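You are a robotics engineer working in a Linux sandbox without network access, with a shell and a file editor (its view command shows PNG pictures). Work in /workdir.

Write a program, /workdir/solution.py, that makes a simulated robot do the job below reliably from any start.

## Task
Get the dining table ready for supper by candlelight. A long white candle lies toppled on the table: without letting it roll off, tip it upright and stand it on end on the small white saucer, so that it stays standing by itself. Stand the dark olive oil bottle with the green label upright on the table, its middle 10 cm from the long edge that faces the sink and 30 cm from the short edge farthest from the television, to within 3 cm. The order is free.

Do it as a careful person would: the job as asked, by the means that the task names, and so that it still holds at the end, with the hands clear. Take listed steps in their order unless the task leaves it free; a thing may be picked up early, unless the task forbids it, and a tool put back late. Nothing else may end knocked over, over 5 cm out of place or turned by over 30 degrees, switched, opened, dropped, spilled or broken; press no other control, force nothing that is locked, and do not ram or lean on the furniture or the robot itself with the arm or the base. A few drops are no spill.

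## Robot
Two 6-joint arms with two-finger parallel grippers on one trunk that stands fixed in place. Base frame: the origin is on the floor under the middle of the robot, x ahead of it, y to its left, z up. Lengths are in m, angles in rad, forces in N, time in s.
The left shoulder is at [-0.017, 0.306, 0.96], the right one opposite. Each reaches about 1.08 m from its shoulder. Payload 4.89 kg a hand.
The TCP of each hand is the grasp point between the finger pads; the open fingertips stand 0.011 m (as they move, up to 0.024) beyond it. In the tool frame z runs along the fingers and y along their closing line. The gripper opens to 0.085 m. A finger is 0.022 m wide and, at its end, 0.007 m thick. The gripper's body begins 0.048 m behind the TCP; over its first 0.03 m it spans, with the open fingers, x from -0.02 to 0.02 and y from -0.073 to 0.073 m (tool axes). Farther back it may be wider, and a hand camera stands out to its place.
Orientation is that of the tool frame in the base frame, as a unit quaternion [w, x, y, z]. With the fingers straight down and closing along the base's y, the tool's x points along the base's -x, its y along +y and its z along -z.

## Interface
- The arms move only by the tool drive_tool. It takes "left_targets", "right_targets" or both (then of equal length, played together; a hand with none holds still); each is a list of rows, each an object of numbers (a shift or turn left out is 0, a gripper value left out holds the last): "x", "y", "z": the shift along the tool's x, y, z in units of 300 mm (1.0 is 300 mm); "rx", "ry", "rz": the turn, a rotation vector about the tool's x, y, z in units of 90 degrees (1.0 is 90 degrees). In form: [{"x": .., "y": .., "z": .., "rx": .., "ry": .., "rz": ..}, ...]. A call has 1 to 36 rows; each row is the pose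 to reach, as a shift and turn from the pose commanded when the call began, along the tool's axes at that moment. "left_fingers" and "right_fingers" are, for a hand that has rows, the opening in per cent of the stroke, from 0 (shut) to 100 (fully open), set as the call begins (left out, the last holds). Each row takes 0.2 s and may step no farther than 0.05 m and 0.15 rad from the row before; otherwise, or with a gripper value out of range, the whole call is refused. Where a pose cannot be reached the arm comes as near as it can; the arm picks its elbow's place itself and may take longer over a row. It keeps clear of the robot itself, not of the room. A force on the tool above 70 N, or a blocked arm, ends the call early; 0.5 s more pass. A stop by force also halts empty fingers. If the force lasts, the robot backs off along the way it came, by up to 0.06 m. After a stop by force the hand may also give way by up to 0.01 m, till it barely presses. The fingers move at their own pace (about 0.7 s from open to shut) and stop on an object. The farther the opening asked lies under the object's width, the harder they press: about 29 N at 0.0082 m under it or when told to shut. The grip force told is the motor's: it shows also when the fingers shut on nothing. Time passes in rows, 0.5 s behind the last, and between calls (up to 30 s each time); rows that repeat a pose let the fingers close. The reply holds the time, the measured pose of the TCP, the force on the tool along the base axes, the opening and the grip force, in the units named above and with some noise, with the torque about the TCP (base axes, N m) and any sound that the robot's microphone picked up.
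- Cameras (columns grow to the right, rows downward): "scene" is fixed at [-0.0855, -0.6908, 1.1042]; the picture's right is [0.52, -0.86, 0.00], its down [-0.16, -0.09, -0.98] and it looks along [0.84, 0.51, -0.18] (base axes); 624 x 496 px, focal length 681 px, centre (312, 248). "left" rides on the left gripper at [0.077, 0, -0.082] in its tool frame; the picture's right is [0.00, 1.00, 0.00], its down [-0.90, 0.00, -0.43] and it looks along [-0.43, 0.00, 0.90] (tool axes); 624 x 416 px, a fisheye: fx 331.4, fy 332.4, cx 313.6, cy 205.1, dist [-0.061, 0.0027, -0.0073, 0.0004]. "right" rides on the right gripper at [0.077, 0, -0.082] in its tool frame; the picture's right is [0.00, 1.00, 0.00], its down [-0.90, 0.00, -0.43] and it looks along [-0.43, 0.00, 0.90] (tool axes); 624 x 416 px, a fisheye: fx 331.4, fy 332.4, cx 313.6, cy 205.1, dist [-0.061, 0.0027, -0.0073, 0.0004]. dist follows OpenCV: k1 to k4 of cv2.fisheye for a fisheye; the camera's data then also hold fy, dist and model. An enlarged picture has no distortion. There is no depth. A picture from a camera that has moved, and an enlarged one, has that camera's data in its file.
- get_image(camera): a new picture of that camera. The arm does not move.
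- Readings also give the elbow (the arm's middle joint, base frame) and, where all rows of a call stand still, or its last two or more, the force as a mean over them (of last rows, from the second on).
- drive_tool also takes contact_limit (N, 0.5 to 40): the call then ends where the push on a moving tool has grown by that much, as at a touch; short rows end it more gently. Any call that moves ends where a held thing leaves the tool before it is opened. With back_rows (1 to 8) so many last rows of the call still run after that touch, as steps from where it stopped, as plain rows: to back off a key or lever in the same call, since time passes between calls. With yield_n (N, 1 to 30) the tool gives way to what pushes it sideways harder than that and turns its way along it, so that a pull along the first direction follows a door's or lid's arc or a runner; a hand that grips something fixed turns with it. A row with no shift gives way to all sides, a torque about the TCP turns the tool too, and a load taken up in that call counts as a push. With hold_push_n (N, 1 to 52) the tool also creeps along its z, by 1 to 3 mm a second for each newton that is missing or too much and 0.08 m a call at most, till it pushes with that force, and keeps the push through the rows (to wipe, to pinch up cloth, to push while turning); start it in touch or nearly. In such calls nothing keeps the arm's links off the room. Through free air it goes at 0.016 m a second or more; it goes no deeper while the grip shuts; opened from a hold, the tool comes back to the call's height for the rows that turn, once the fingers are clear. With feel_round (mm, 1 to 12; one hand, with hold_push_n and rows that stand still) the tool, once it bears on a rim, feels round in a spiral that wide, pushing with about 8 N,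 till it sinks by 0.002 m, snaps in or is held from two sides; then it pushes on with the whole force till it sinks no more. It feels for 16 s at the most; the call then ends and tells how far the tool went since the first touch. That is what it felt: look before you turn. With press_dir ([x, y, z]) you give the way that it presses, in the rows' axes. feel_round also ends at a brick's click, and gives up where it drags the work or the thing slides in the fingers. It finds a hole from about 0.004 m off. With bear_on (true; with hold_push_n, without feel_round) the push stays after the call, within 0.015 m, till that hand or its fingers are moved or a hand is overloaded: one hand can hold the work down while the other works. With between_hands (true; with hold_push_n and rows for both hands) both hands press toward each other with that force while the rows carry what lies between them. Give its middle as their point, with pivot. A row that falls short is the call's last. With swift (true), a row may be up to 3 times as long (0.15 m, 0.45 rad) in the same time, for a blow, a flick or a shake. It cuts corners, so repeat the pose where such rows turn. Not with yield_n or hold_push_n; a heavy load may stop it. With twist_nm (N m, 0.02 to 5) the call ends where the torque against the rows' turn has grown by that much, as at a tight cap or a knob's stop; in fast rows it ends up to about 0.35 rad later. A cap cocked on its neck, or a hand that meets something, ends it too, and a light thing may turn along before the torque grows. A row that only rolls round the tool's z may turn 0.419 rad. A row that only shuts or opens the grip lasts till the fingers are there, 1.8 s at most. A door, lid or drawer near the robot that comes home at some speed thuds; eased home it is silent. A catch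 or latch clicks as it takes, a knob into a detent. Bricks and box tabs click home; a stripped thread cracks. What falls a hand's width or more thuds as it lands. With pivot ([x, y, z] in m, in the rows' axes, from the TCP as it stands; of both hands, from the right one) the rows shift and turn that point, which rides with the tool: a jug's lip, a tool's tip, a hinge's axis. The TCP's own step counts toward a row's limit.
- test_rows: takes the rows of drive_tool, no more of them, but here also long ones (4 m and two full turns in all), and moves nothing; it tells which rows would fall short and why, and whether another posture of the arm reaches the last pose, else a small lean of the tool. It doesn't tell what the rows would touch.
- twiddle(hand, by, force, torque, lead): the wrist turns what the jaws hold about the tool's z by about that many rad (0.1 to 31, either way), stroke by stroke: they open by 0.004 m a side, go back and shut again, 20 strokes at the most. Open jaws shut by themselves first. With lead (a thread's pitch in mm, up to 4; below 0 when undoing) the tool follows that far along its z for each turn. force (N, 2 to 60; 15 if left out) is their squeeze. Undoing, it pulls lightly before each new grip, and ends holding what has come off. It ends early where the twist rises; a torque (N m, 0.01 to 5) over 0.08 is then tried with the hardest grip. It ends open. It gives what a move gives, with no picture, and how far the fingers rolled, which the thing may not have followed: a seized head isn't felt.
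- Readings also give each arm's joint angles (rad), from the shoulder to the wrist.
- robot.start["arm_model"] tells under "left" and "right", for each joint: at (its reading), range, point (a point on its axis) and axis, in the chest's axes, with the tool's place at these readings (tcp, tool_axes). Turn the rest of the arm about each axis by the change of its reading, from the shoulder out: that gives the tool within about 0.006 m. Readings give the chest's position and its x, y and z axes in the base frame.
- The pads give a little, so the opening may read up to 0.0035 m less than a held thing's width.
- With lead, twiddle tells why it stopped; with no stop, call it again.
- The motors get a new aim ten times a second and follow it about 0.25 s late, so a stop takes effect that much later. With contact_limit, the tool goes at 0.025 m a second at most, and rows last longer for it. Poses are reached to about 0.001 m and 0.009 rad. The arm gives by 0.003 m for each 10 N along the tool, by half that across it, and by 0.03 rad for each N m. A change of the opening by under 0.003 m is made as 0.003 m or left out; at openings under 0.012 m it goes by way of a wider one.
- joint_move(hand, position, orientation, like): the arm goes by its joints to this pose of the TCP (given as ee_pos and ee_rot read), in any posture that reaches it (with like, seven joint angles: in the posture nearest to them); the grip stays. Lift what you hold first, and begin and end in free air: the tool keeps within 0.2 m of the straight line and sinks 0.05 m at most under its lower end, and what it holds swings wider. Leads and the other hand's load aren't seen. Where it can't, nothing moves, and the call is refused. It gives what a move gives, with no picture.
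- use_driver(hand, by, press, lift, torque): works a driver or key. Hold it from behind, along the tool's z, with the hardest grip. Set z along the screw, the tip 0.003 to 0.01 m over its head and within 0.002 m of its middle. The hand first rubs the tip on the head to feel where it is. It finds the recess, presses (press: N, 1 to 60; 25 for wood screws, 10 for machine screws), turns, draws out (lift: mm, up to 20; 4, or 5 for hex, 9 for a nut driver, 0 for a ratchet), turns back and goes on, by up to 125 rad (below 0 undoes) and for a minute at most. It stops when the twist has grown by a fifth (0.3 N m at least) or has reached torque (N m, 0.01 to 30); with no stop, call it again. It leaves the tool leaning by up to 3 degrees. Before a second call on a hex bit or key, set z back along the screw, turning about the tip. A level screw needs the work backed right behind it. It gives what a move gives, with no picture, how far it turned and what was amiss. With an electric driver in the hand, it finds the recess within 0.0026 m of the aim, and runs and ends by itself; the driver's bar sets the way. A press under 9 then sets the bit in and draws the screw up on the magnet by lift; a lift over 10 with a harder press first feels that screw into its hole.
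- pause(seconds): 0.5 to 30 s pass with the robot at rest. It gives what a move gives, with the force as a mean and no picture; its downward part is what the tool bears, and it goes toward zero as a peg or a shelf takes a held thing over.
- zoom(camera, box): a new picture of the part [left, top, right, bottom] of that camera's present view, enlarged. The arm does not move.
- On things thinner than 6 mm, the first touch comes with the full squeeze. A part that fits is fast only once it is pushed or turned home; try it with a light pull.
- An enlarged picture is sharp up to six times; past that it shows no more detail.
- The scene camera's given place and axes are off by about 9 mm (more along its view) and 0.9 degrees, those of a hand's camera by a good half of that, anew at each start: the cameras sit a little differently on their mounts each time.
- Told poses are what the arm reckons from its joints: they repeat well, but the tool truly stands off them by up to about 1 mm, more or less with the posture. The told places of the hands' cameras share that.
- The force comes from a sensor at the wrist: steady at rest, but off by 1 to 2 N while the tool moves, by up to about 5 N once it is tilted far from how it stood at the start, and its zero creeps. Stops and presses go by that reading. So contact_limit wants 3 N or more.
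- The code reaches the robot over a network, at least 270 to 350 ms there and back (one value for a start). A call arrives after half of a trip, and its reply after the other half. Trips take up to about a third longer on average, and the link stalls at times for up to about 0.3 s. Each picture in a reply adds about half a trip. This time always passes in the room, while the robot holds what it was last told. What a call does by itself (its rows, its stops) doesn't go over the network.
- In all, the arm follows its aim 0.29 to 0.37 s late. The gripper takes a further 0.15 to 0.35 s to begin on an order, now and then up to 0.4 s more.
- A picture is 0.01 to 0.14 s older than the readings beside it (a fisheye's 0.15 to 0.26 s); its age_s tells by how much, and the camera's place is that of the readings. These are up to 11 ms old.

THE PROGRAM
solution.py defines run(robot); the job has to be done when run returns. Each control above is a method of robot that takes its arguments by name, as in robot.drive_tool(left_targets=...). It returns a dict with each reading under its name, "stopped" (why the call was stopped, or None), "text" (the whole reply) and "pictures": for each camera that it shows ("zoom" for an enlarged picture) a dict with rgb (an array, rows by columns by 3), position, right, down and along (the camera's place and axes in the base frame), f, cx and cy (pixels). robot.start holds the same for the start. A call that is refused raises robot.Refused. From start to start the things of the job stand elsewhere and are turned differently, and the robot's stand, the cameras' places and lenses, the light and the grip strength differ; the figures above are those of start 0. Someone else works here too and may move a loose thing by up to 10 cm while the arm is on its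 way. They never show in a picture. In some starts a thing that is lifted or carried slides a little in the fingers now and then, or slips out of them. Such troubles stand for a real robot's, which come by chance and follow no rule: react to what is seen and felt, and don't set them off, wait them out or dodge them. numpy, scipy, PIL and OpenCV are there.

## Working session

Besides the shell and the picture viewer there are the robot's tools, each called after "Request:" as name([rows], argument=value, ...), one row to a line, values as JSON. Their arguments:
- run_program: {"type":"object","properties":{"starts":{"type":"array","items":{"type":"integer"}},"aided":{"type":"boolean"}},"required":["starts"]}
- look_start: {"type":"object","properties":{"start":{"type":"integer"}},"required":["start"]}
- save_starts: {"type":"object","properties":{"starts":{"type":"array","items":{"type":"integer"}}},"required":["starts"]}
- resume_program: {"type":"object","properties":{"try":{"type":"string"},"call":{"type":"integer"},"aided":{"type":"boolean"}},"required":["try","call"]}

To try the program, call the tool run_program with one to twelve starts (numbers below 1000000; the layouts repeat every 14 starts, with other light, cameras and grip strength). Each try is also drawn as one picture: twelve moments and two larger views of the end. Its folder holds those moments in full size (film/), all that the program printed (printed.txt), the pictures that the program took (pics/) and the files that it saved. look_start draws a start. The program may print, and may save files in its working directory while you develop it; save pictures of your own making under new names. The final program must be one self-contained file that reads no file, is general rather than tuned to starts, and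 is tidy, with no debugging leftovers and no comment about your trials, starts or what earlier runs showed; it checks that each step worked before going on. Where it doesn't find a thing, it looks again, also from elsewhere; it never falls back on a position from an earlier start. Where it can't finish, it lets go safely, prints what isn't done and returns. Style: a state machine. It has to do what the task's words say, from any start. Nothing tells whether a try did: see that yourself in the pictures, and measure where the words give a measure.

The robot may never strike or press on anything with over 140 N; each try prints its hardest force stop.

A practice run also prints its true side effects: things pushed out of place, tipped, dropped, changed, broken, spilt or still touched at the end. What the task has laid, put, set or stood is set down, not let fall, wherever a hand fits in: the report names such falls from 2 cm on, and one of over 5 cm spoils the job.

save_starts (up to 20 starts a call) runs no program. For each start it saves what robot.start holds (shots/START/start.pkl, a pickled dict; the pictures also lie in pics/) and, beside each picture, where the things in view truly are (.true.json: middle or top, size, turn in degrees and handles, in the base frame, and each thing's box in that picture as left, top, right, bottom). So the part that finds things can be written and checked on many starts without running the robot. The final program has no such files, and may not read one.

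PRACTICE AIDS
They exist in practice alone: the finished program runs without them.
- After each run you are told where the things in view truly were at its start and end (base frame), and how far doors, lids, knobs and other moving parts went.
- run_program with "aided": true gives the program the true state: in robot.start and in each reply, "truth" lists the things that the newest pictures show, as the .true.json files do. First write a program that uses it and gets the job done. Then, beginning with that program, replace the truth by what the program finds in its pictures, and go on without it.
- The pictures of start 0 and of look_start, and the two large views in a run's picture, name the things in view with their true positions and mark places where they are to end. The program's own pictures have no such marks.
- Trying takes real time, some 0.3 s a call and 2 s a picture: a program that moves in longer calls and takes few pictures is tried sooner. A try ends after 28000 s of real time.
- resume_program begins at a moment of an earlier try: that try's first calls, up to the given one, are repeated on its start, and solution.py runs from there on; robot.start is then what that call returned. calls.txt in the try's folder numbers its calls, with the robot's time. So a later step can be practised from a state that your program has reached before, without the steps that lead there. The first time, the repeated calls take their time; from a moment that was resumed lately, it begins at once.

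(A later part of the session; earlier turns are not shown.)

```bash
cd /workdir && cat src/dev_aided.py tr.py ov.py t_plan.py slips.py; ls runs
```

```text
import pickle, sys
BOTTLE_LIFT = .05
class Job:
    def __init__(self, robot):
        self.robot, self.body, self.layout, self.log = robot, Body(robot), Layout(), []
        self.T = {}
        self.note(robot.start)
    def note(self, r):
        for t in r.get('truth', []):
            self.T[t['name'] + ('_top' if 'top' in t else '')] = t
    def look(self, cam, tag, box=None):
        r = self.robot.get_image(camera=cam) if box is None else self.robot.zoom(camera=cam, box=box)
        self.note(r)
        p = r['pictures'][cam if box is None else 'zoom']
        self.log.append(dict(tag=tag, cam=cam, pic=p, truth=dict(self.T), readings={k: v for k, v in self.body.readings.items() if k not in ('pictures', 'truth', 'text')}))
    def zoom_at(self, cam, tag, X, half):
        p = [l for l in self.log if l['cam'] == cam and ('dist' in l['pic'] or l['pic']['rgb'].shape[0] == 496)][-1]['pic'] if cam != 'scene' else self.robot.start['pictures']['scene']
        d = X - p['position']; x, y, z = d @ p['right'], d @ p['down'], d @ p['along']
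        if cam != 'scene':
            r = np.hypot(x, y); t = np.arctan2(r, z); td = t * (1 - .061 * t * t); c = (p['cx'] + p['f'] * td * x / r, p['cy'] + p['f'] * td * y / r)
        else:
            c = (p['cx'] + p['f'] * x / z, p['cy'] + p['f'] * y / z)
        h = half * p['f'] / norm(d); H = p['rgb'].shape[0]
        self.look(cam, tag, [int(max(c[0] - h, 0)), int(max(c[1] - h, 0)), int(min(c[0] + h, 624)), int(min(c[1] + h, H))])
    def truth(self):
        L = self.layout; T = self.T
        b = np.array(T['olive oil bottle']['centre']); L.bottle = Rod(b - UP * .144, UP)
        c = T['candle']; a = np.radians(c['yaw']) + np.pi
        L.candle = Rod(np.array(c['centre']) - heading(a) * .075, heading(a)) if c['centre'][2] < .8 else Rod(np.array(c['centre']) - UP * .075, UP)
        L.saucer = flat(T['saucer_top']['top']) + UP * .76
    def say(self, tag, name):
        self.note(self.body.readings); t = self.T[name]; h = self.hand; r = self.body.readings
        print(f"{r['time']:.1f} {tag}", name[:6], t['centre'], 'tilt', t.get('tilt'), 'in tool', (1000 * apply(np.linalg.inv(self.body.measured(h)), t['centre'])).round(), 'w', r[h + '_width'], 'gf', r[h + '_gripper_force'], 'F', r[h + '_contact_force'], (r['stopped'] or '')[:90], [l for l in r['text'].split(chr(10)) if 'sound' in l or 'hear' in l])
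    def space(self, hand, *but):
        other = HANDS[hand == 'left']
        return Space(self.layout.table, self.body.spheres(other), self.layout.things(*but))
    def go(self, hand, goal):
        path = route(self.body.arms[hand], self.space(hand), self.body.aim[hand], goal, self.body.opening(hand))
        if path is None: raise Setback('no route')
        self.body.follow(hand, path, FREE)
    def view(self, hand, target, yaw, slant, height):
        arm = self.body.arms[hand]; space = self.space(hand)
        for pull in np.arange(0, .3, .03):
            p = shifted(camera_pose(target, yaw, slant, height), unit(flat(arm.base - target)) * pull)
            if space.merit(arm, p[None], STROKE) > .3:
                self.go(hand, p); return True
        print('no view', yaw, slant); return False
    def run(self):
        B = self.body; L = self.layout
        for h in HANDS:
            B.follow(h, [shifted(B.aim[h], UP * max(0, 1.16 - B.aim[h][2, 3]))], FREE)
        for h in HANDS:
            self.go(h, pose((.45, .25 * np.sign(B.arms[h].base[1]), 1.22), tool_axes(0., np.radians(75))))
        for c in ('left', 'right', 'scene'): self.look(c, 'overview')
        self.truth()
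        self.hand = h = min(HANDS, key=lambda h: max(norm(flat(X - B.arms[h].base)) for X in (L.saucer, L.bottle.foot)))
        self.watcher = w = HANDS[h == 'left']; arm = B.arms[h]
        radial = bearing(L.saucer - arm.base); centre = flat(.65 * L.saucer + .35 * L.bottle.foot) + UP * .76
        self.view(w, centre, radial + np.sign(arm.base[1]) * np.pi / 2, np.radians(52), .45)
        self.look(w, 'watch')
        radial = bearing(centre - arm.base)
        for a, slant, height in ((0, 30, .47), (-80, 17, .44), (0, 6, .47), (80, 17, .44)):
            if self.view(h, centre, radial + np.radians(a), np.radians(slant), height): self.look(h, 'survey')
        self.zoom_at(h, 'wick', L.candle.at(.075), .11)
        a = np.radians(self.T['saucer_top']['yaw'] + 90); R = turn(UP * a)
        L.table = pose(L.saucer - R @ (.105, .1, 0), R)
        other = B.spheres(w)
        first_b = min(plan_bottle(arm, other, L, L.goal)[0], plan_candle(arm, other, Layout(L.table, Rod(L.goal, UP), L.candle, L.saucer))[0])
        first_c = min(plan_candle(arm, other, L)[0], plan_bottle(arm, other, Layout(L.table, L.bottle, Rod(L.saucer, UP), L.saucer), L.goal)[0])
        print('orders', first_b, first_c)
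        for step in ((self.bottle, self.candle) if first_b > first_c else (self.candle, self.bottle)):
            step()
            for a, slant, height in ((0, 35, .47), (50, 25, .46)):
                if self.view(h, flat(L.saucer + L.goal) / 2 + UP * .76, radial + np.radians(a), np.radians(slant), height): self.look(h, 'review')
            self.look(w, 'review'); self.look('scene', 'review'); self.truth()
    def bottle(self):
        B = self.body; L = self.layout; h = self.hand; arm = B.arms[h]; N = 'olive oil bottle'
        for _ in range(3):
            m, p = plan_bottle(arm, B.spheres(self.watcher), L, L.goal); print('bottle plan', m); foot = L.bottle.foot
            yaws, dip = p['yaws'], p['dip']
            self.go(h, bottle_pose(foot, yaws[0], dip, BOTTLE_STANDOFF))
            for back in (.13, .07, 0, None):
                self.look(h, 'bottle approach'); self.truth()
                if norm(L.bottle.foot - foot) > .006 or back is None: break
                B.follow(h, [bottle_pose(foot, yaws[0], dip, back)], CAREFUL)
            else: pass
            if norm(L.bottle.foot - foot) <= .006: break
            print('MOVED', L.bottle.foot - foot)
            B.follow(h, [bottle_pose(foot, yaws[0], dip, BOTTLE_STANDOFF)], CAREFUL)
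        B.grip(h, 0); self.look(h, 'bottle held'); self.say('gripped', N)
        track = bottle_track(L, self.space(h, 'bottle'), foot, L.goal); carry = bottle_carry(track, yaws, dip)
        B.follow(h, carry[:1], CAREFUL); B.pause(.5); self.look(h, 'bottle held'); self.say('lifted', N)
        for part in np.array_split(carry, 4):
            B.follow(h, part, LADEN); self.say('carried', N)
        self.look(h, 'bottle held')
        self.look(self.watcher, 'bottle held')
        print('touch', B.touch_down(h, .075, .002, 4)); self.say('touched', N); B.pause(.5); self.say('rest', N)
        B.grip(h, STROKE); self.look(h, 'bottle set'); self.say('released', N)
        B.follow(h, [bottle_pose(L.goal, yaws[1], dip, BOTTLE_RETREAT)], CAREFUL); self.look(h, 'bottle set'); self.say('back', N); self.truth()
    def candle(self):
        B = self.body; L = self.layout; h = self.hand; arm = B.arms[h]; N = 'candle'
        B.grip(h, CANDLE_OPENING)
        for _ in range(3):
            m, p = plan_candle(arm, B.spheres(self.watcher), L); print('candle plan', m); candle = L.candle
            hold = p['hold']; grasp = candle_grasp(candle, hold)
            self.go(h, shifted(grasp, UP * CANDLE_STANDOFF))
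            for up in (.05, .012, None):
                self.look(h, 'candle approach'); self.truth()
                if norm(L.candle.foot - candle.foot) > .006 or up is None: break
                B.follow(h, [shifted(grasp, UP * up)], CAREFUL)
            if norm(L.candle.foot - candle.foot) <= .006: break
            print('MOVED', L.candle.foot - candle.foot)
            B.follow(h, [shifted(grasp, UP * CANDLE_STANDOFF)], CAREFUL)
        print('touch', B.touch_down(h, .025, .0007, 4), 'over grasp', B.measured(h)[2, 3] - grasp[2, 3]); self.say('touched', N)
        B.follow(h, [shifted(B.aim[h], UP * .0035)], CAREFUL); self.say('raised', N)
        print('over grasp', B.measured(h)[2, 3] - grasp[2, 3])
        B.grip(h, 0); self.look(h, 'candle held'); self.look(h, 'candle held zoom', [190, 0, 436, 330]); self.say('gripped', N)
        tipping = candle_tipping(candle, hold, p['stage'], p['yaws'], L.top)
        B.follow(h, tipping[1:2], CAREFUL); self.look(h, 'candle held'); self.say('lifted', N)
        for part in np.array_split(tipping[2:], 3):
            B.follow(h, part, LADEN); self.say('tipping', N)
        self.look(h, 'candle held'); self.say('tipped', N)
        self.look(h, 'candle held zoom', [190, 0, 436, 330]); self.zoom_at(self.watcher, 'candle held zoom', flat(p['stage'] + L.saucer) / 2 + UP * .84, .17); self.truth()
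        B.follow(h, [candle_pose(hold, L.saucer + UP * CANDLE_HOVER, p['yaws'][1], np.pi / 2)], LADEN)
        self.look(h, 'candle held'); self.say('hover', N)
        self.look(h, 'candle held zoom', [190, 0, 436, 330]); self.zoom_at(self.watcher, 'candle held zoom', L.saucer + UP * .1, .12); self.zoom_at('scene', 'candle held zoom', L.saucer + UP * .1, .12)
        B.follow(h, [shifted(B.aim[h], -UP * .018)], CAREFUL)
        print('touch', B.touch_down(h, .025, .0005, 3)); self.say('touched', N); B.pause(.5); self.say('rest', N)
        B.grip(h, .026); self.look(h, 'candle set'); self.say('released', N)
        B.grip(h, CANDLE_OPENING)
        B.follow(h, [shifted(B.aim[h], -heading(p['yaws'][1]) * CANDLE_RETREAT)], CAREFUL); self.look(h, 'candle set'); self.say('back', N); self.truth()
        B.grip(h, STROKE)


def run(robot):
    sys.stdout = open('out.txt', 'w'); job = Job(robot)
    try:
        job.run()
    except (Setback, TypeError) as e:
        print('SETBACK', e, job.body.readings['text'][-400:]); job.say('', 'candle'); job.say('', 'olive oil bottle')
        for c in ('left', 'right', 'scene'): job.look(c, 'setback')
    finally:
        pickle.dump(job.log, open('log.pkl', 'wb')); sys.stdout.close(); sys.stdout = sys.__stdout__
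import json,pickle,glob,sys,numpy as np
np.set_printoptions(precision=3,suppress=True,linewidth=200)
def truth(i):
    T={}
    for f in glob.glob(f'/workdir/shots/{i}/pics/*.true.json'):
        for t in json.load(open(f))['things']: T[t['name']]=t
    return T
def start(i): return pickle.load(open(f'/workdir/shots/{i}/start.pkl','rb'))
def frame(T):
    t=T['saucer']; a=np.radians(t['yaw']+90); u=np.array([np.cos(a),np.sin(a),0]); v=np.array([-u[1],u[0],0])
    c=np.array(t.get('top',t.get('centre'))); c[2]=0
    return c-0.105*u-0.1*v,np.stack([u,v,[0,0,1]],1)
from tr import *
import cv2
def proj(p,X):
    d=X-p['position'];x,y,z=d@p['right'],d@p['down'],d@p['along']
    if p.get('model')=='fisheye':
        r=np.hypot(x,y);t=np.arctan2(r,z);k=p['dist'];td=t*(1+k[0]*t**2+k[1]*t**4+k[2]*t**6+k[3]*t**8)
        return np.stack([p['cx']+p['f']*td*x/(r+1e-12),p['cy']+p['fy']*td*y/(r+1e-12)],-1)
    return np.stack([p['cx']+p['f']*x/z,p['cy']+p['f']*y/z],-1)
# vertical cuts through the chair backs and the bottle
def cut(i,cam,o,a,b,n,m,s):
    p=start(i)['pictures'][cam];c,R=frame(truth(i))
    g=np.array(o)+np.arange(n)[None,:,None]*s*np.array(a)+np.arange(m)[:,None,None]*s*np.array(b)
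    uv=proj(p,g@R.T+c).astype('f4');im=cv2.remap(p['rgb'],uv[...,0],uv[...,1],cv2.INTER_LINEAR)
    for k in range(0,n,int(round(.1/s))): im[::3,k]=(255,0,0)
    for k in range(0,m,int(round(.1/s))): im[k,::3]=(255,0,0)
    return im
if __name__=='__main__':
    r1=[cut(i,c,(-.41,0.1,1.1),(0,1,0),(0,0,-1),300,300,.002) for i,c in((1,'scene'),(4,'scene'),(5,'scene'),(0,'left'))]
    r2=[cut(i,c,(0.2,-.22,1.1),(1,0,0),(0,0,-1),300,300,.002) for i,c in((3,'scene'),(7,'scene'),(12,'scene'),(2,'scene'))]
    r3=[]
    for i in (5,7,1,10,6,11):
        T=truth(i);c,R=frame(T);b=R.T@(np.array(T['olive oil bottle']['centre'])-c);e=R.T@(start(i)['pictures']['scene']['position']-c)-b;a=np.array([-e[1],e[0],0]);a/=np.linalg.norm(a)
        r3.append(cut(i,'scene',b*[1,1,0]+[0,0,1.1]-a*.1,a,(0,0,-1),200,360,.001))
    cv2.imwrite('pics/t.png',np.vstack([np.hstack(r1),np.hstack(r2),np.hstack(r3)])[...,::-1])
from tr import *
import time
for f in ('10_geometry','20_motion','50_plans'): exec(open(f'src/{f}.py').read())
def lay(i):
    T=truth(i);c,R=frame(T);c[2]=.76
    ax=R[:,1]; b=np.array(T['olive oil bottle']['centre']);b[2]=.761
    return Layout(pose(c,R),Rod(b,UP),Rod(np.array(T['candle']['centre'])-ax*.075,ax),apply(pose(c,R),(.105,.1,0)))
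if __name__=='__main__':
  for i in range(14):
    s=start(i);L=lay(i)
    for h,o in (HANDS,HANDS[::-1]):
        a=Arm(h,s);oa=Arm(o,s);other=oa.spheres(oa.joints(pose((.3,np.sign(oa.base[1])*.5,1.25),tool_axes(0.,1.3))),.085)
        if norm(flat(L.goal-a.base))>1.0: continue
        t=time.time();m,p=plan_bottle(a,other,L,L.goal)
        L2=Layout(L.table,Rod(L.goal,UP),L.candle,L.saucer);m2,p2=plan_candle(a,other,L2)
        m3,p3=plan_candle(a,other,L);L3=Layout(L.table,L.bottle,Rod(L.saucer+UP*.004,UP),L.saucer);m4,p4=plan_bottle(a,other,L3,L.goal)
        fb=lambda p:p and (np.degrees(p['yaws']).round(),round(np.degrees(p['dip'])))
        fc=lambda p2:p2 and (np.degrees(p2['yaws']).round(),round(np.degrees(np.arcsin(-p2['hold'].axis[2]))))
        print(i,h,'B %.2f'%m,fb(p),'C %.2f'%m2,fc(p2),'| C first %.2f'%m3,fc(p3),'B %.2f'%m4,fb(p4),'%.1fs'%(time.time()-t))
import sys,re,numpy as np
for d in sys.argv[1:]:
    print('==',d); last=None
    for l in open(d+'/out.txt'):
        m=re.search(r'in tool \[(.*?)\]',l)
        if not m:
            if 'SETBACK' in l or 'MOVED' in l or 'no view' in l or 'orders' in l: print('  ',l.strip()[:200])
            continue
        x=np.array(m.group(1).split(),float); tag=l.split()[1]
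        if tag=='gripped': last=x; print('   gf',re.search(r'gf (\S+)',l).group(1),l.split()[2],x,end=' ');print()
        elif last is not None and tag not in('released','back','raised') and abs(x-last).max()>2.5 : print('  ',l.strip()[:170]); last=x
        if tag in('released',): last=None
002_start1
003_start1
004_start1
004_start2
005_start0
005_start1
005_start10
005_start11
005_start12
005_start3
005_start4
005_start5
005_start6
005_start7
005_start8
005_start9
006_start3
```

Request:
run_program(starts=[4,9,12,13,15,16,20,21,25,28], aided=true)

```text
start 4: the program ran to its end; ended at 188 s after 96 calls; force stops 0; side effects: none; picture: runs/007_start4/film.png
truly, at the start (base frame, m): candle middle [0.81, 0.22, 0.769], turned -90.0 degrees; saucer top [0.7, 0.18, 0.764], turned -90.0 degrees; olive oil bottle middle [0.776, 0.506, 0.905], turned -51.0 degrees; dining table top [1.27, 0.54, 0.76], turned -90.0 degrees; saucer middle [0.7, 0.18, 0.771], turned -90.0 degrees
truly, at the end (base frame, m): candle middle [0.701, 0.181, 0.839], turned -79.0 degrees; saucer top [0.7, 0.18, 0.764], turned -90.0 degrees; olive oil bottle middle [0.895, 0.18, 0.904], turned -70.0 degrees; dining table top [1.27, 0.54, 0.76], turned -90.0 degrees; olive oil bottle lid middle [0.895, 0.18, 1.043], turned -70.0 degrees; saucer middle [0.7, 0.18, 0.771], turned -90.0 degrees

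start 9: the program ran to its end; ended at 177 s after 96 calls; force stops 0; side effects: none; picture: runs/007_start9/film.png
truly, at the start (base frame, m): candle middle [0.728, -0.346, 0.769], turned -135.0 degrees; saucer top [0.622, -0.297, 0.764], turned -135.0 degrees; olive oil bottle middle [0.881, -0.278, 0.905], turned -12.0 degrees; dining table top [1.28, -0.445, 0.76], turned -135.0 degrees; saucer middle [0.622, -0.297, 0.771], turned -135.0 degrees; olive oil bottle lid middle [0.882, -0.277, 1.045], turned -12.0 degrees
truly, at the end (base frame, m): candle middle [0.623, -0.299, 0.839], turned -3.0 degrees; saucer top [0.622, -0.297, 0.764], turned -135.0 degrees; olive oil bottle middle [0.758, -0.434, 0.904], turned -20.0 degrees; dining table top [1.28, -0.445, 0.76], turned -135.0 degrees; olive oil bottle lid middle [0.758, -0.434, 1.043], turned -20.0 degrees; saucer middle [0.622, -0.297, 0.771], turned -135.0 degrees

start 12: the program ran to its end; ended at 183 s after 96 calls; force stops 0; side effects: none; picture: runs/007_start12/film.png
truly, at the start (base frame, m): candle middle [0.81, 0.22, 0.769], turned -90.0 degrees; saucer top [0.7, 0.18, 0.764], turned -90.0 degrees; olive oil bottle middle [0.863, 0.498, 0.905], turned -22.0 degrees; dining table top [1.27, 0.54, 0.76], turned -90.0 degrees; olive oil bottle lid middle [0.863, 0.497, 1.044], turned -22.0 degrees; woven place mat middle [0.785, 0.57, 0.761], its own corners [[0.61, 0.835, 0.761], [0.61, 0.305, 0.761], [0.96, 0.305, 0.761], [0.96, 0.835, 0.761]], 100% lying open; saucer middle [0.7, 0.18, 0.771], turned -90.0 degrees
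truly, at the end (base frame, m): candle middle [0.701, 0.181, 0.839], turned -163.0 degrees; saucer top [0.7, 0.18, 0.764], turned -90.0 degrees; olive oil bottle middle [0.895, 0.179, 0.904], turned -46.0 degrees; dining table top [1.27, 0.54, 0.76], turned -90.0 degrees; olive oil bottle lid middle [0.895, 0.179, 1.043], turned -46.0 degrees; saucer middle [0.7, 0.18, 0.771], turned -90.0 degrees

start 13: the program ran to its end; ended at 186 s after 96 calls; force stops 0; side effects: none; picture: runs/007_start13/film.png
truly, at the start (base frame, m): candle middle [0.86, 0.27, 0.769], turned -90.0 degrees; saucer top [0.75, 0.23, 0.764], turned -90.0 degrees; olive oil bottle middle [0.939, 0.402, 0.905], turned 64.0 degrees; dining table top [1.32, 0.59, 0.76], turned -90.0 degrees; olive oil bottle lid middle [0.94, 0.404, 1.045], turned 64.0 degrees; saucer middle [0.75, 0.23, 0.771], turned -90.0 degrees; woven place mat middle [0.835, 0.62, 0.761], its own corners [[0.66, 0.885, 0.761], [0.66, 0.355, 0.761], [1.01, 0.355, 0.761], [1.01, 0.885, 0.761]], 100% lying open
truly, at the end (base frame, m): candle middle [0.752, 0.229, 0.839], turned -159.0 degrees; saucer top [0.75, 0.23, 0.764], turned -90.0 degrees; olive oil bottle middle [0.946, 0.23, 0.904], turned 65.0 degrees; dining table top [1.32, 0.59, 0.76], turned -90.0 degrees; olive oil bottle lid middle [0.946, 0.23, 1.043], turned 65.0 degrees; saucer middle [0.75, 0.23, 0.771], turned -90.0 degrees

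start 15: the program ran to its end; ended at 178 s after 96 calls; force stops 0; side effects: none; picture: runs/007_start15/film.png
truly, at the start (base frame, m): candle middle [0.81, 0.22, 0.769], turned -90.0 degrees; saucer top [0.7, 0.18, 0.764], turned -90.0 degrees; olive oil bottle middle [0.782, 0.412, 0.905], turned 65.0 degrees; dining table top [1.27, 0.54, 0.76], turned -90.0 degrees; olive oil bottle lid middle [0.782, 0.412, 1.044], turned 65.0 degrees; saucer middle [0.7, 0.18, 0.771], turned -90.0 degrees
truly, at the end (base frame, m): candle middle [0.7, 0.179, 0.839], turned -73.0 degrees; saucer top [0.7, 0.18, 0.764], turned -90.0 degrees; olive oil bottle middle [0.895, 0.181, 0.904], turned 69.0 degrees; dining table top [1.27, 0.54, 0.76], turned -90.0 degrees; olive oil bottle lid middle [0.895, 0.181, 1.043], turned 69.0 degrees; saucer middle [0.7, 0.18, 0.771], turned -90.0 degrees

start 16: the program ran to its end; ended at 187 s after 96 calls; force stops 0; side effects: none; picture: runs/007_start16/film.png
truly, at the start (base frame, m): candle middle [0.728, -0.346, 0.769], turned -135.0 degrees; saucer top [0.622, -0.297, 0.764], turned -135.0 degrees; olive oil bottle middle [0.92, -0.136, 0.905], turned 81.0 degrees; dining table top [1.28, -0.445, 0.76], turned -135.0 degrees; saucer middle [0.622, -0.297, 0.771], turned -135.0 degrees; olive oil bottle lid middle [0.92, -0.136, 1.044], turned 81.0 degrees
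truly, at the end (base frame, m): candle middle [0.623, -0.298, 0.839], turned -14.0 degrees; saucer top [0.622, -0.297, 0.764], turned -135.0 degrees; olive oil bottle middle [0.76, -0.435, 0.904], turned 50.0 degrees; dining table top [1.28, -0.445, 0.76], turned -135.0 degrees; olive oil bottle lid middle [0.76, -0.435, 1.043], turned 50.0 degrees; saucer middle [0.622, -0.297, 0.771], turned -135.0 degrees

start 20: the program ran to its end; ended at 173 s after 96 calls; force stops 0; side effects: none; picture: runs/007_start20/film.png
truly, at the start (base frame, m): candle middle [0.764, -0.311, 0.769], turned -135.0 degrees; saucer top [0.658, -0.262, 0.764], turned -135.0 degrees; olive oil bottle middle [0.965, -0.159, 0.905], turned -38.0 degrees; dining table top [1.315, -0.41, 0.76], turned -135.0 degrees; saucer middle [0.658, -0.262, 0.771], turned -135.0 degrees; olive oil bottle lid middle [0.965, -0.159, 1.044], turned -38.0 degrees
truly, at the end (base frame, m): candle middle [0.658, -0.262, 0.839], turned -58.0 degrees; saucer top [0.658, -0.262, 0.764], turned -135.0 degrees; olive oil bottle middle [0.797, -0.4, 0.904], turned -58.0 degrees; dining table top [1.315, -0.41, 0.76], turned -135.0 degrees; olive oil bottle lid middle [0.797, -0.4, 1.043], turned -58.0 degrees; saucer middle [0.658, -0.262, 0.771], turned -135.0 degrees

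start 21: the program ran to its end; ended at 188 s after 96 calls; force stops 0; side effects: none; picture: runs/007_start21/film.png
truly, at the start (base frame, m): candle middle [0.728, -0.346, 0.769], turned -135.0 degrees; saucer top [0.622, -0.297, 0.764], turned -135.0 degrees; olive oil bottle middle [0.924, -0.21, 0.905], turned 178.0 degrees; dining table top [1.28, -0.445, 0.76], turned -135.0 degrees; saucer middle [0.622, -0.297, 0.771], turned -135.0 degrees
truly, at the end (base frame, m): candle middle [0.622, -0.298, 0.839], turned -78.0 degrees; saucer top [0.622, -0.297, 0.764], turned -135.0 degrees; olive oil bottle middle [0.76, -0.435, 0.904], turned 159.0 degrees; dining table top [1.28, -0.445, 0.76], turned -135.0 degrees; olive oil bottle lid middle [0.76, -0.435, 1.043], turned 159.0 degrees; saucer middle [0.622, -0.297, 0.771], turned -135.0 degrees

start 25: the program ran to its end; ended at 184 s after 96 calls; force stops 0; side effects: none; picture: runs/007_start25/film.png
truly, at the start (base frame, m): candle middle [0.81, 0.27, 0.769], turned -90.0 degrees; saucer top [0.7, 0.23, 0.764], turned -90.0 degrees; olive oil bottle middle [0.795, 0.52, 0.905], turned 119.0 degrees; saucer middle [0.7, 0.23, 0.771], turned -90.0 degrees; olive oil bottle lid middle [0.795, 0.52, 1.044], turned 119.0 degrees
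truly, at the end (base frame, m): candle middle [0.7, 0.23, 0.839], turned -116.0 degrees; saucer top [0.7, 0.23, 0.764], turned -90.0 degrees; olive oil bottle middle [0.895, 0.229, 0.904], turned 109.0 degrees; dining table top [1.27, 0.59, 0.76], turned -90.0 degrees; olive oil bottle lid middle [0.895, 0.229, 1.043], turned 109.0 degrees; saucer middle [0.7, 0.23, 0.771], turned -90.0 degrees

start 28: the program ran to its end; ended at 175 s after 96 calls; force stops 0; side effects: none; picture: runs/007_start28/film.png
truly, at the start (base frame, m): candle middle [0.728, -0.417, 0.769], turned -135.0 degrees; saucer top [0.622, -0.368, 0.764], turned -135.0 degrees; olive oil bottle middle [1.031, -0.165, 0.905], turned -114.0 degrees; dining table top [1.28, -0.516, 0.76], turned -135.0 degrees; saucer middle [0.622, -0.368, 0.771], turned -135.0 degrees
truly, at the end (base frame, m): candle middle [0.622, -0.369, 0.839], turned -124.0 degrees; saucer top [0.622, -0.368, 0.764], turned -135.0 degrees; olive oil bottle middle [0.76, -0.507, 0.904], turned -139.0 degrees; dining table top [1.28, -0.516, 0.76], turned -135.0 degrees; olive oil bottle lid middle [0.76, -0.507, 1.043], turned -139.0 degrees; saucer middle [0.622, -0.368, 0.771], turned -135.0 degrees
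truly, parts that move: remote volume down button slides from 0 (shut) to 2 (open) mm: -0 at the start, -0 to -0 on the way, -0 at the end; remote volume up button slides from 0 (shut) to 2 (open) mm: -0 at the start, -0 to -0 on the way, -0 at the end
```

```bash
cd /workdir && python slips.py runs/007_* && cat runs/007_start4/out.txt && du -sh runs && df -h . | tail -1
```

```text
== runs/007_start12
   orders 0.4035810427701185 0.33950375205850053
   gf 25.3 olive [27. -0. 17.] 
   80.2 rest olive  [0.894, 0.18, 0.904] tilt 0 in tool [30.  0. 18.] w 0.0605 gf 23.0 F [-0.3, 2.8, -7.0]  []
   gf 24.6 candle [11. -0. 25.] 
== runs/007_start13
   orders 0.5748920673074762 -1.0
   gf 24.8 olive [27. -0. 18.] 
   63.3 lifted olive  [0.94, 0.403, 0.93] tilt 0 in tool [48.  1. 30.] w 0.0612 gf 24.9 F [-1.1, -1.2, -6.9]  []
   gf 24.6 candle [11. -0. 25.] 
   137.9 tipping candle [0.864, 0.366, 0.851] tilt 52 in tool [11. -0. 28.] w 0.018 gf 24.5 F [0.2, -0.5, 0.0]  []
== runs/007_start15
   orders 0.40461602284074016 -1.0
   gf 34.6 olive [28.  0. 18.] 
   gf 34.7 candle [10. -0. 25.] 
== runs/007_start16
   orders -1.0 0.7941912537231887
   gf 36.9 candle [11. -0. 24.] 
   gf 36.8 olive [26. -0. 16.] 
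== runs/007_start20
   orders -1.0 0.7651671715783606
   gf 33.3 candle [10.  0. 25.] 
   gf 33.0 olive [28. -0. 17.] 
== runs/007_start21
   orders -1.0 0.6000607395650684
   gf 37.1 candle [11. -0. 25.] 
   gf 36.7 olive [28.  0. 19.] 
== runs/007_start25
   orders 0.5748920673074773 0.08044617392533308
   gf 24.4 olive [27. -1. 18.] 
   gf 25.0 candle [11. -0. 24.] 
== runs/007_start28
   orders -1.0 0.9970763100214141
   gf 37.0 candle [ 7.  0. 27.] 
   gf 36.7 olive [28. -1. 18.] 
== runs/007_start4
   orders 0.40415905100943494 -1.0
   gf 21.8 olive [27.  0. 17.] 
   gf 21.7 candle [11. -0. 24.] 
   144.1 tipping candle [0.726, 0.32, 0.869] tilt 90 in tool [ 9.  0. 27.] w 0.0181 gf 21.8 F [1.3, -1.6, -1.7]  []
== runs/007_start9
   orders -1.0 0.36283670397750134
   gf 33.0 candle [14. -0. 22.] 
   gf 32.7 olive [27.  0. 18.] 
   142.9 lifted olive  [0.881, -0.277, 0.93] tilt 1 in tool [49.  1. 30.] w 0.0604 gf 32.6 F [1.6, 0.1, -8.0]  []
orders 0.40415905100943494 -1.0
bottle plan 0.6871913832067511
56.8 gripped olive  [0.776, 0.506, 0.905] tilt 0 in tool [27.  0. 17.] w 0.0611 gf 21.8 F [0.8, 0.4, -0.8]  []
61.4 lifted olive  [0.776, 0.506, 0.955] tilt 0 in tool [27. -0. 17.] w 0.0611 gf 21.3 F [1.2, -0.1, -9.2]  []
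64.9 carried olive  [0.827, 0.436, 0.955] tilt 0 in tool [27. -0. 16.] w 0.0611 gf 21.8 F [0.7, 0.3, -9.0]  []
68.2 carried olive  [0.887, 0.355, 0.954] tilt 0 in tool [27. -0. 17.] w 0.0611 gf 22.2 F [0.8, -0.5, -9.4]  []
71.2 carried olive  [0.895, 0.269, 0.954] tilt 0 in tool [27.  0. 17.] w 0.0611 gf 22.1 F [1.0, -0.5, -9.9]  []
74.2 carried olive  [0.895, 0.18, 0.954] tilt 0 in tool [27. -0. 17.] w 0.0611 gf 22.1 F [0.9, -1.0, -9.6]  []
touch True
81.7 touched olive  [0.895, 0.18, 0.904] tilt 0 in tool [27. -0. 17.] w 0.0611 gf 22.4 F [1.3, -0.6, -7.8] stopped in row 28 (left hand): the force on the tool changed by as much as was asked; the  []
83.0 rest olive  [0.895, 0.18, 0.904] tilt 0 in tool [27. -0. 17.] w 0.0611 gf 22.2 F [0.9, -1.0, -9.6]  []
86.7 released olive  [0.895, 0.18, 0.904] tilt 0 in tool [27. -0. 17.] w 0.0853 gf 0.0 F [1.1, -1.1, -2.0]  []
90.7 back olive  [0.895, 0.18, 0.904] tilt 0 in tool [ 16.  -0. 124.] w 0.0853 gf 0.0 F [1.1, -1.1, -1.7]  []
candle plan 0.40415905100943494
touch True over grasp -0.004866134776238096
122.7 touched candle [0.81, 0.22, 0.769] tilt 0 in tool [13.  1. 21.] w 0.0464 gf 0.1 F [0.2, -2.2, 0.4] stopped in row 28 (left hand): the force on the tool changed by as much as was asked; the  []
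124.8 raised candle [0.81, 0.22, 0.769] tilt 0 in tool [11.  1. 24.] w 0.0464 gf 0.0 F [0.2, -2.5, -0.9]  []
over grasp -0.0015661347762381261
128.8 gripped candle [0.811, 0.22, 0.769] tilt 0 in tool [11. -0. 24.] w 0.0181 gf 21.7 F [0.2, -2.3, -0.7]  []
132.1 lifted candle [0.81, 0.22, 0.796] tilt 1 in tool [12. -0. 24.] w 0.0181 gf 22.0 F [0.4, -2.6, -1.6]  []
136.1 tipping candle [0.791, 0.305, 0.814] tilt 15 in tool [11.  0. 24.] w 0.0181 gf 22.3 F [0.2, -1.3, -0.9]  []
140.1 tipping candle [0.756, 0.351, 0.854] tilt 53 in tool [10. -1. 24.] w 0.0181 gf 21.9 F [0.4, 0.4, -0.3]  []
144.1 tipping candle [0.726, 0.32, 0.869] tilt 90 in tool [ 9.  0. 27.] w 0.0181 gf 21.8 F [1.3, -1.6, -1.7]  []
144.1 tipped candle [0.726, 0.32, 0.869] tilt 90 in tool [ 9.  0. 27.] w 0.0181 gf 21.8 F [1.3, -1.6, -1.7]  []
149.4 hover candle [0.701, 0.181, 0.869] tilt 90 in tool [10. -0. 26.] w 0.0181 gf 22.1 F [0.9, -1.1, -1.8]  []
touch True
160.6 touched candle [0.701, 0.181, 0.839] tilt 90 in tool [ 9. -0. 26.] w 0.0181 gf 21.3 F [1.4, -1.4, -0.3] stopped in row 30 (left hand): the force on the tool changed by as much as was asked; the  []
162.0 rest candle [0.701, 0.181, 0.839] tilt 90 in tool [ 9. -0. 26.] w 0.0181 gf 22.4 F [1.0, -1.4, -0.7]  []
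165.5 released candle [0.701, 0.181, 0.839] tilt 90 in tool [ 9. -0. 26.] w 0.026 gf 0.0 F [0.5, -1.4, -1.2]  []
172.8 back candle [0.701, 0.181, 0.839] tilt 90 in tool [-28.  -1. 108.] w 0.046 gf 0.2 F [1.8, -1.5, -1.3]  []
1.3G	runs
/dev/vda        252G  2.7G   79G   4% /
```

```bash
cd /workdir && cat > sheet.py <<'EOF'
import pickle,sys,cv2,numpy as np
def sheet(ims,name,cols=3,w=624):
    ims=[cv2.resize(i,(w,int(i.shape[0]*w/i.shape[1])),interpolation=cv2.INTER_AREA) for i in ims]
    ims=[np.dstack([i]*3) if i.ndim==2 else i for i in ims]
    rows=[]
    for k in range(0,len(ims),cols):
        r=ims[k:k+cols]; h=max(i.shape[0] for i in r)
        r=[np.pad(i,((0,h-i.shape[0]),(0,0),(0,0))) for i in r]; r+= [np.zeros_like(r[0])]*(cols-len(r))
        rows.append(np.hstack(r))
    cv2.imwrite(name,np.vstack(rows)[...,::-1])
if __name__=='__main__':
    log=pickle.load(open(sys.argv[1]+'/log.pkl','rb'))
    print([(k,l['tag'],l['cam']) for k,l in enumerate(log)])
    sheet([log[int(k)]['pic']['rgb'] for k in sys.argv[2:]],'pics/t.png')
EOF
python sheet.py runs/007_start13 0 1 2 3 4 5 6 7 8
```

```text
[(0, 'overview', 'left'), (1, 'overview', 'right'), (2, 'overview', 'scene'), (3, 'watch', 'right'), (4, 'survey', 'left'), (5, 'survey', 'left'), (6, 'survey', 'left'), (7, 'survey', 'left'), (8, 'wick', 'left'), (9, 'bottle approach', 'left'), (10, 'bottle approach', 'left'), (11, 'bottle approach', 'left'), (12, 'bottle approach', 'left'), (13, 'bottle held', 'left'), (14, 'bottle held', 'left'), (15, 'bottle held', 'left'), (16, 'bottle held', 'right'), (17, 'bottle set', 'left'), (18, 'bottle set', 'left'), (19, 'review', 'left'), (20, 'review', 'left'), (21, 'review', 'right'), (22, 'review', 'scene'), (23, 'candle approach', 'left'), (24, 'candle approach', 'left'),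 (25, 'candle approach', 'left'), (26, 'candle held', 'left'), (27, 'candle held zoom', 'left'), (28, 'candle held', 'left'), (29, 'candle held', 'left'), (30, 'candle held zoom', 'left'), (31, 'candle held zoom', 'right'), (32, 'candle held', 'left'), (33, 'candle held zoom', 'left'), (34, 'candle held zoom', 'right'), (35, 'candle held zoom', 'scene'), (36, 'candle set', 'left'), (37, 'candle set', 'left'), (38, 'review', 'left'), (39, 'review', 'left'), (40, 'review', 'right'), (41, 'review', 'scene')]
```

View /workdir/pics/t.png

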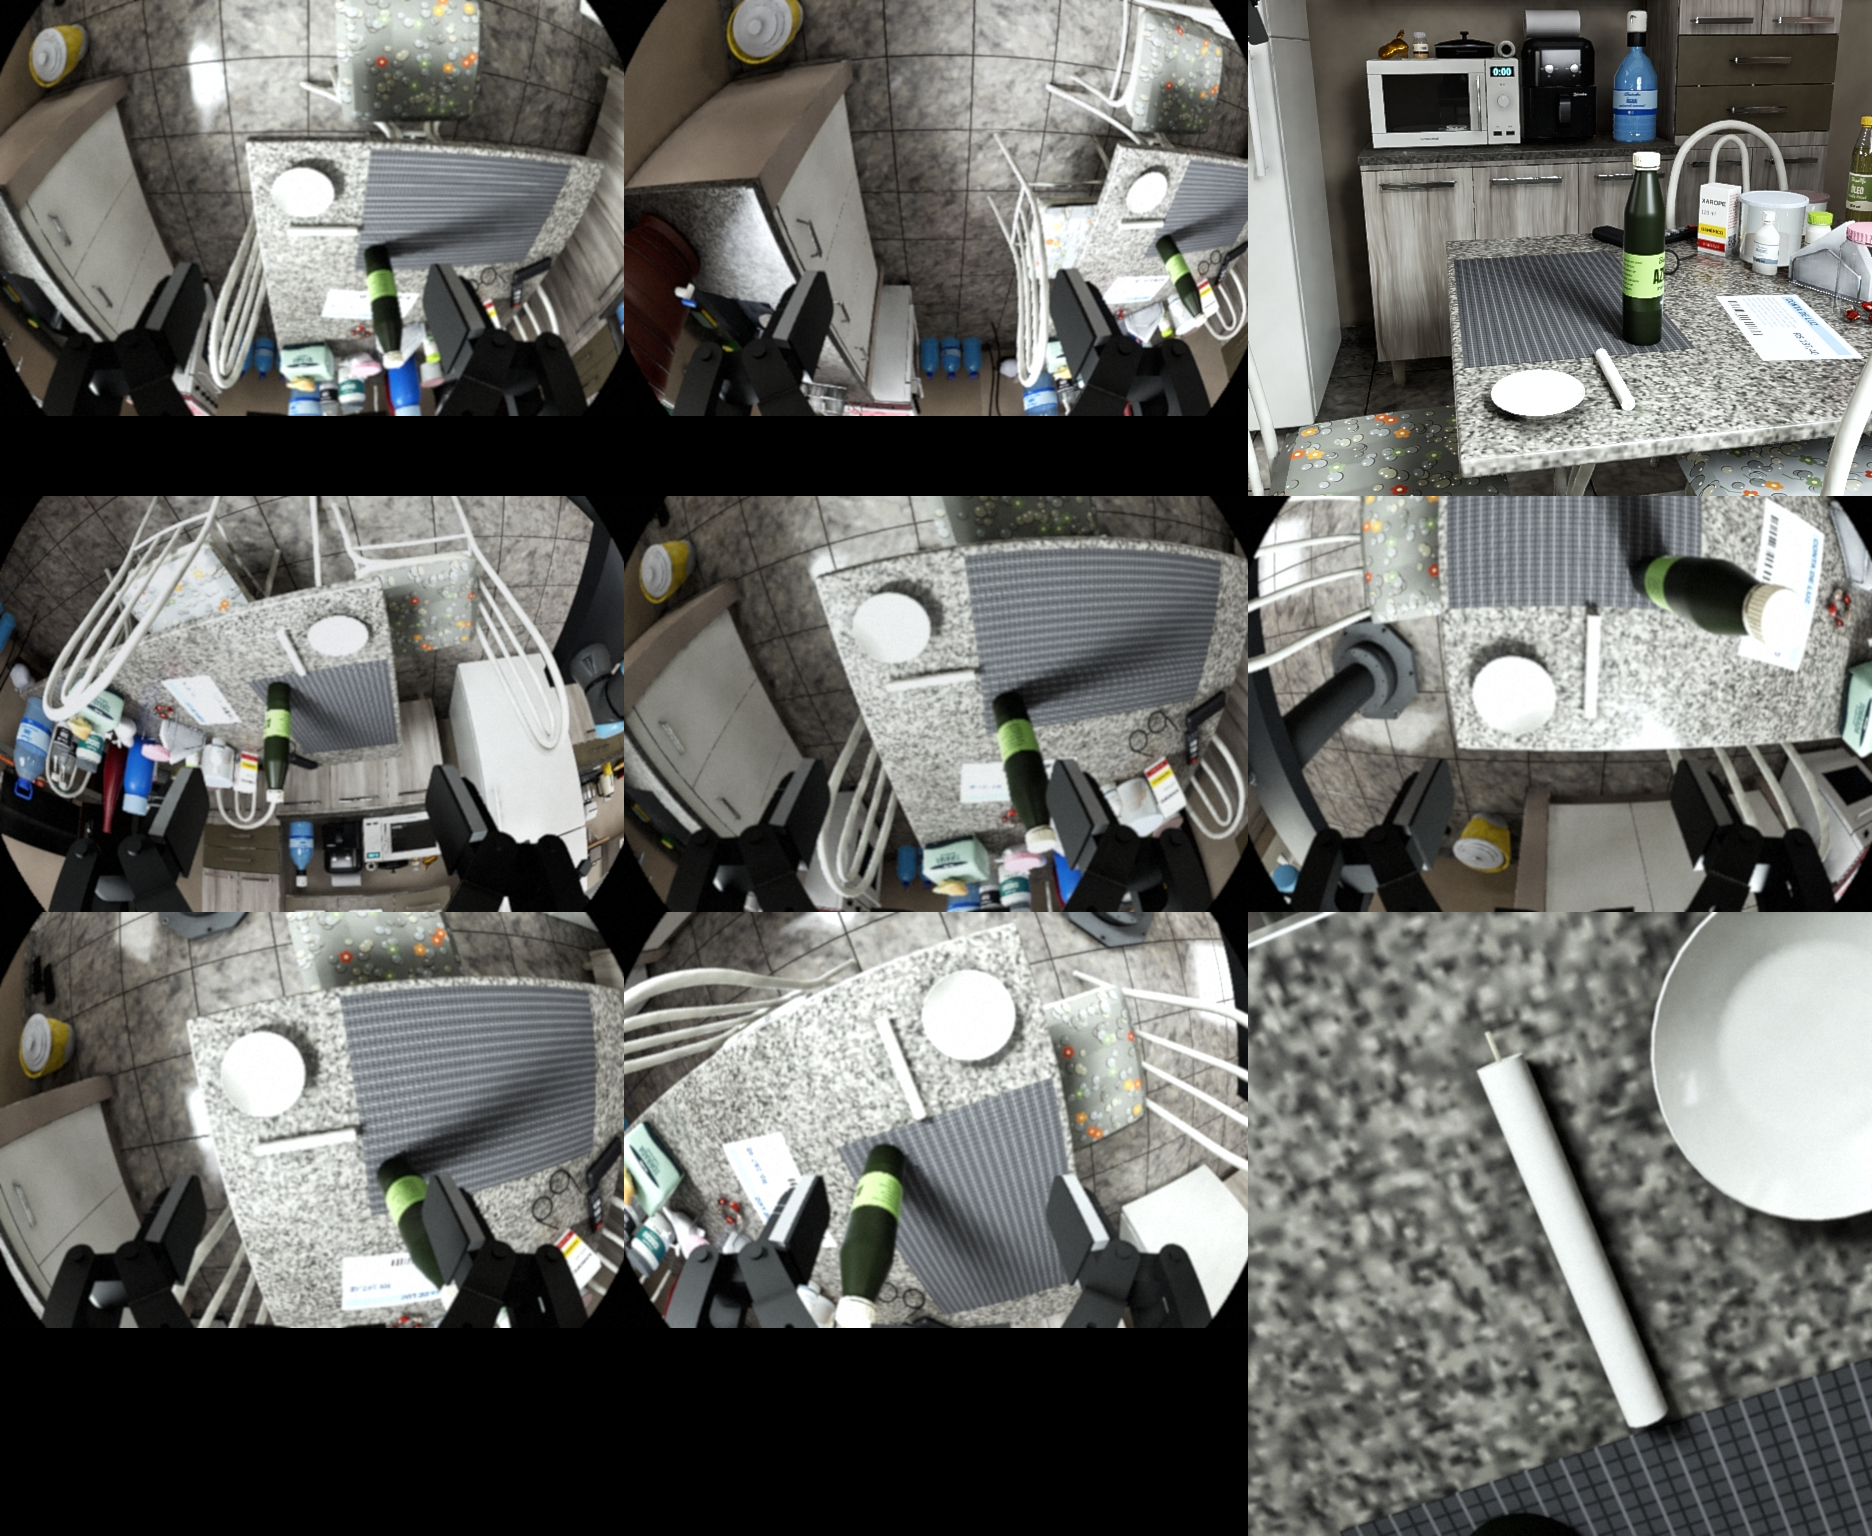

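```bash
cd /workdir && cat > t1.py <<'EOF'
from sheet import *
import glob
ims=[]
for d in sorted(glob.glob('runs/007_*'))+['runs/005_start0','runs/005_start3']:
    log=pickle.load(open(d+'/log.pkl','rb'))
    ims+= [l['pic']['rgb'] for l in log if l['tag']=='wick']
sheet(ims,'pics/t.png',4,480)
EOF
python t1.py; cp pics/t.png pics/wicks.png; python sheet.py runs/007_start13 23 24 25 26 27 29 30 31 33 34 35 37 >/dev/null
```

```text
(no output)
```

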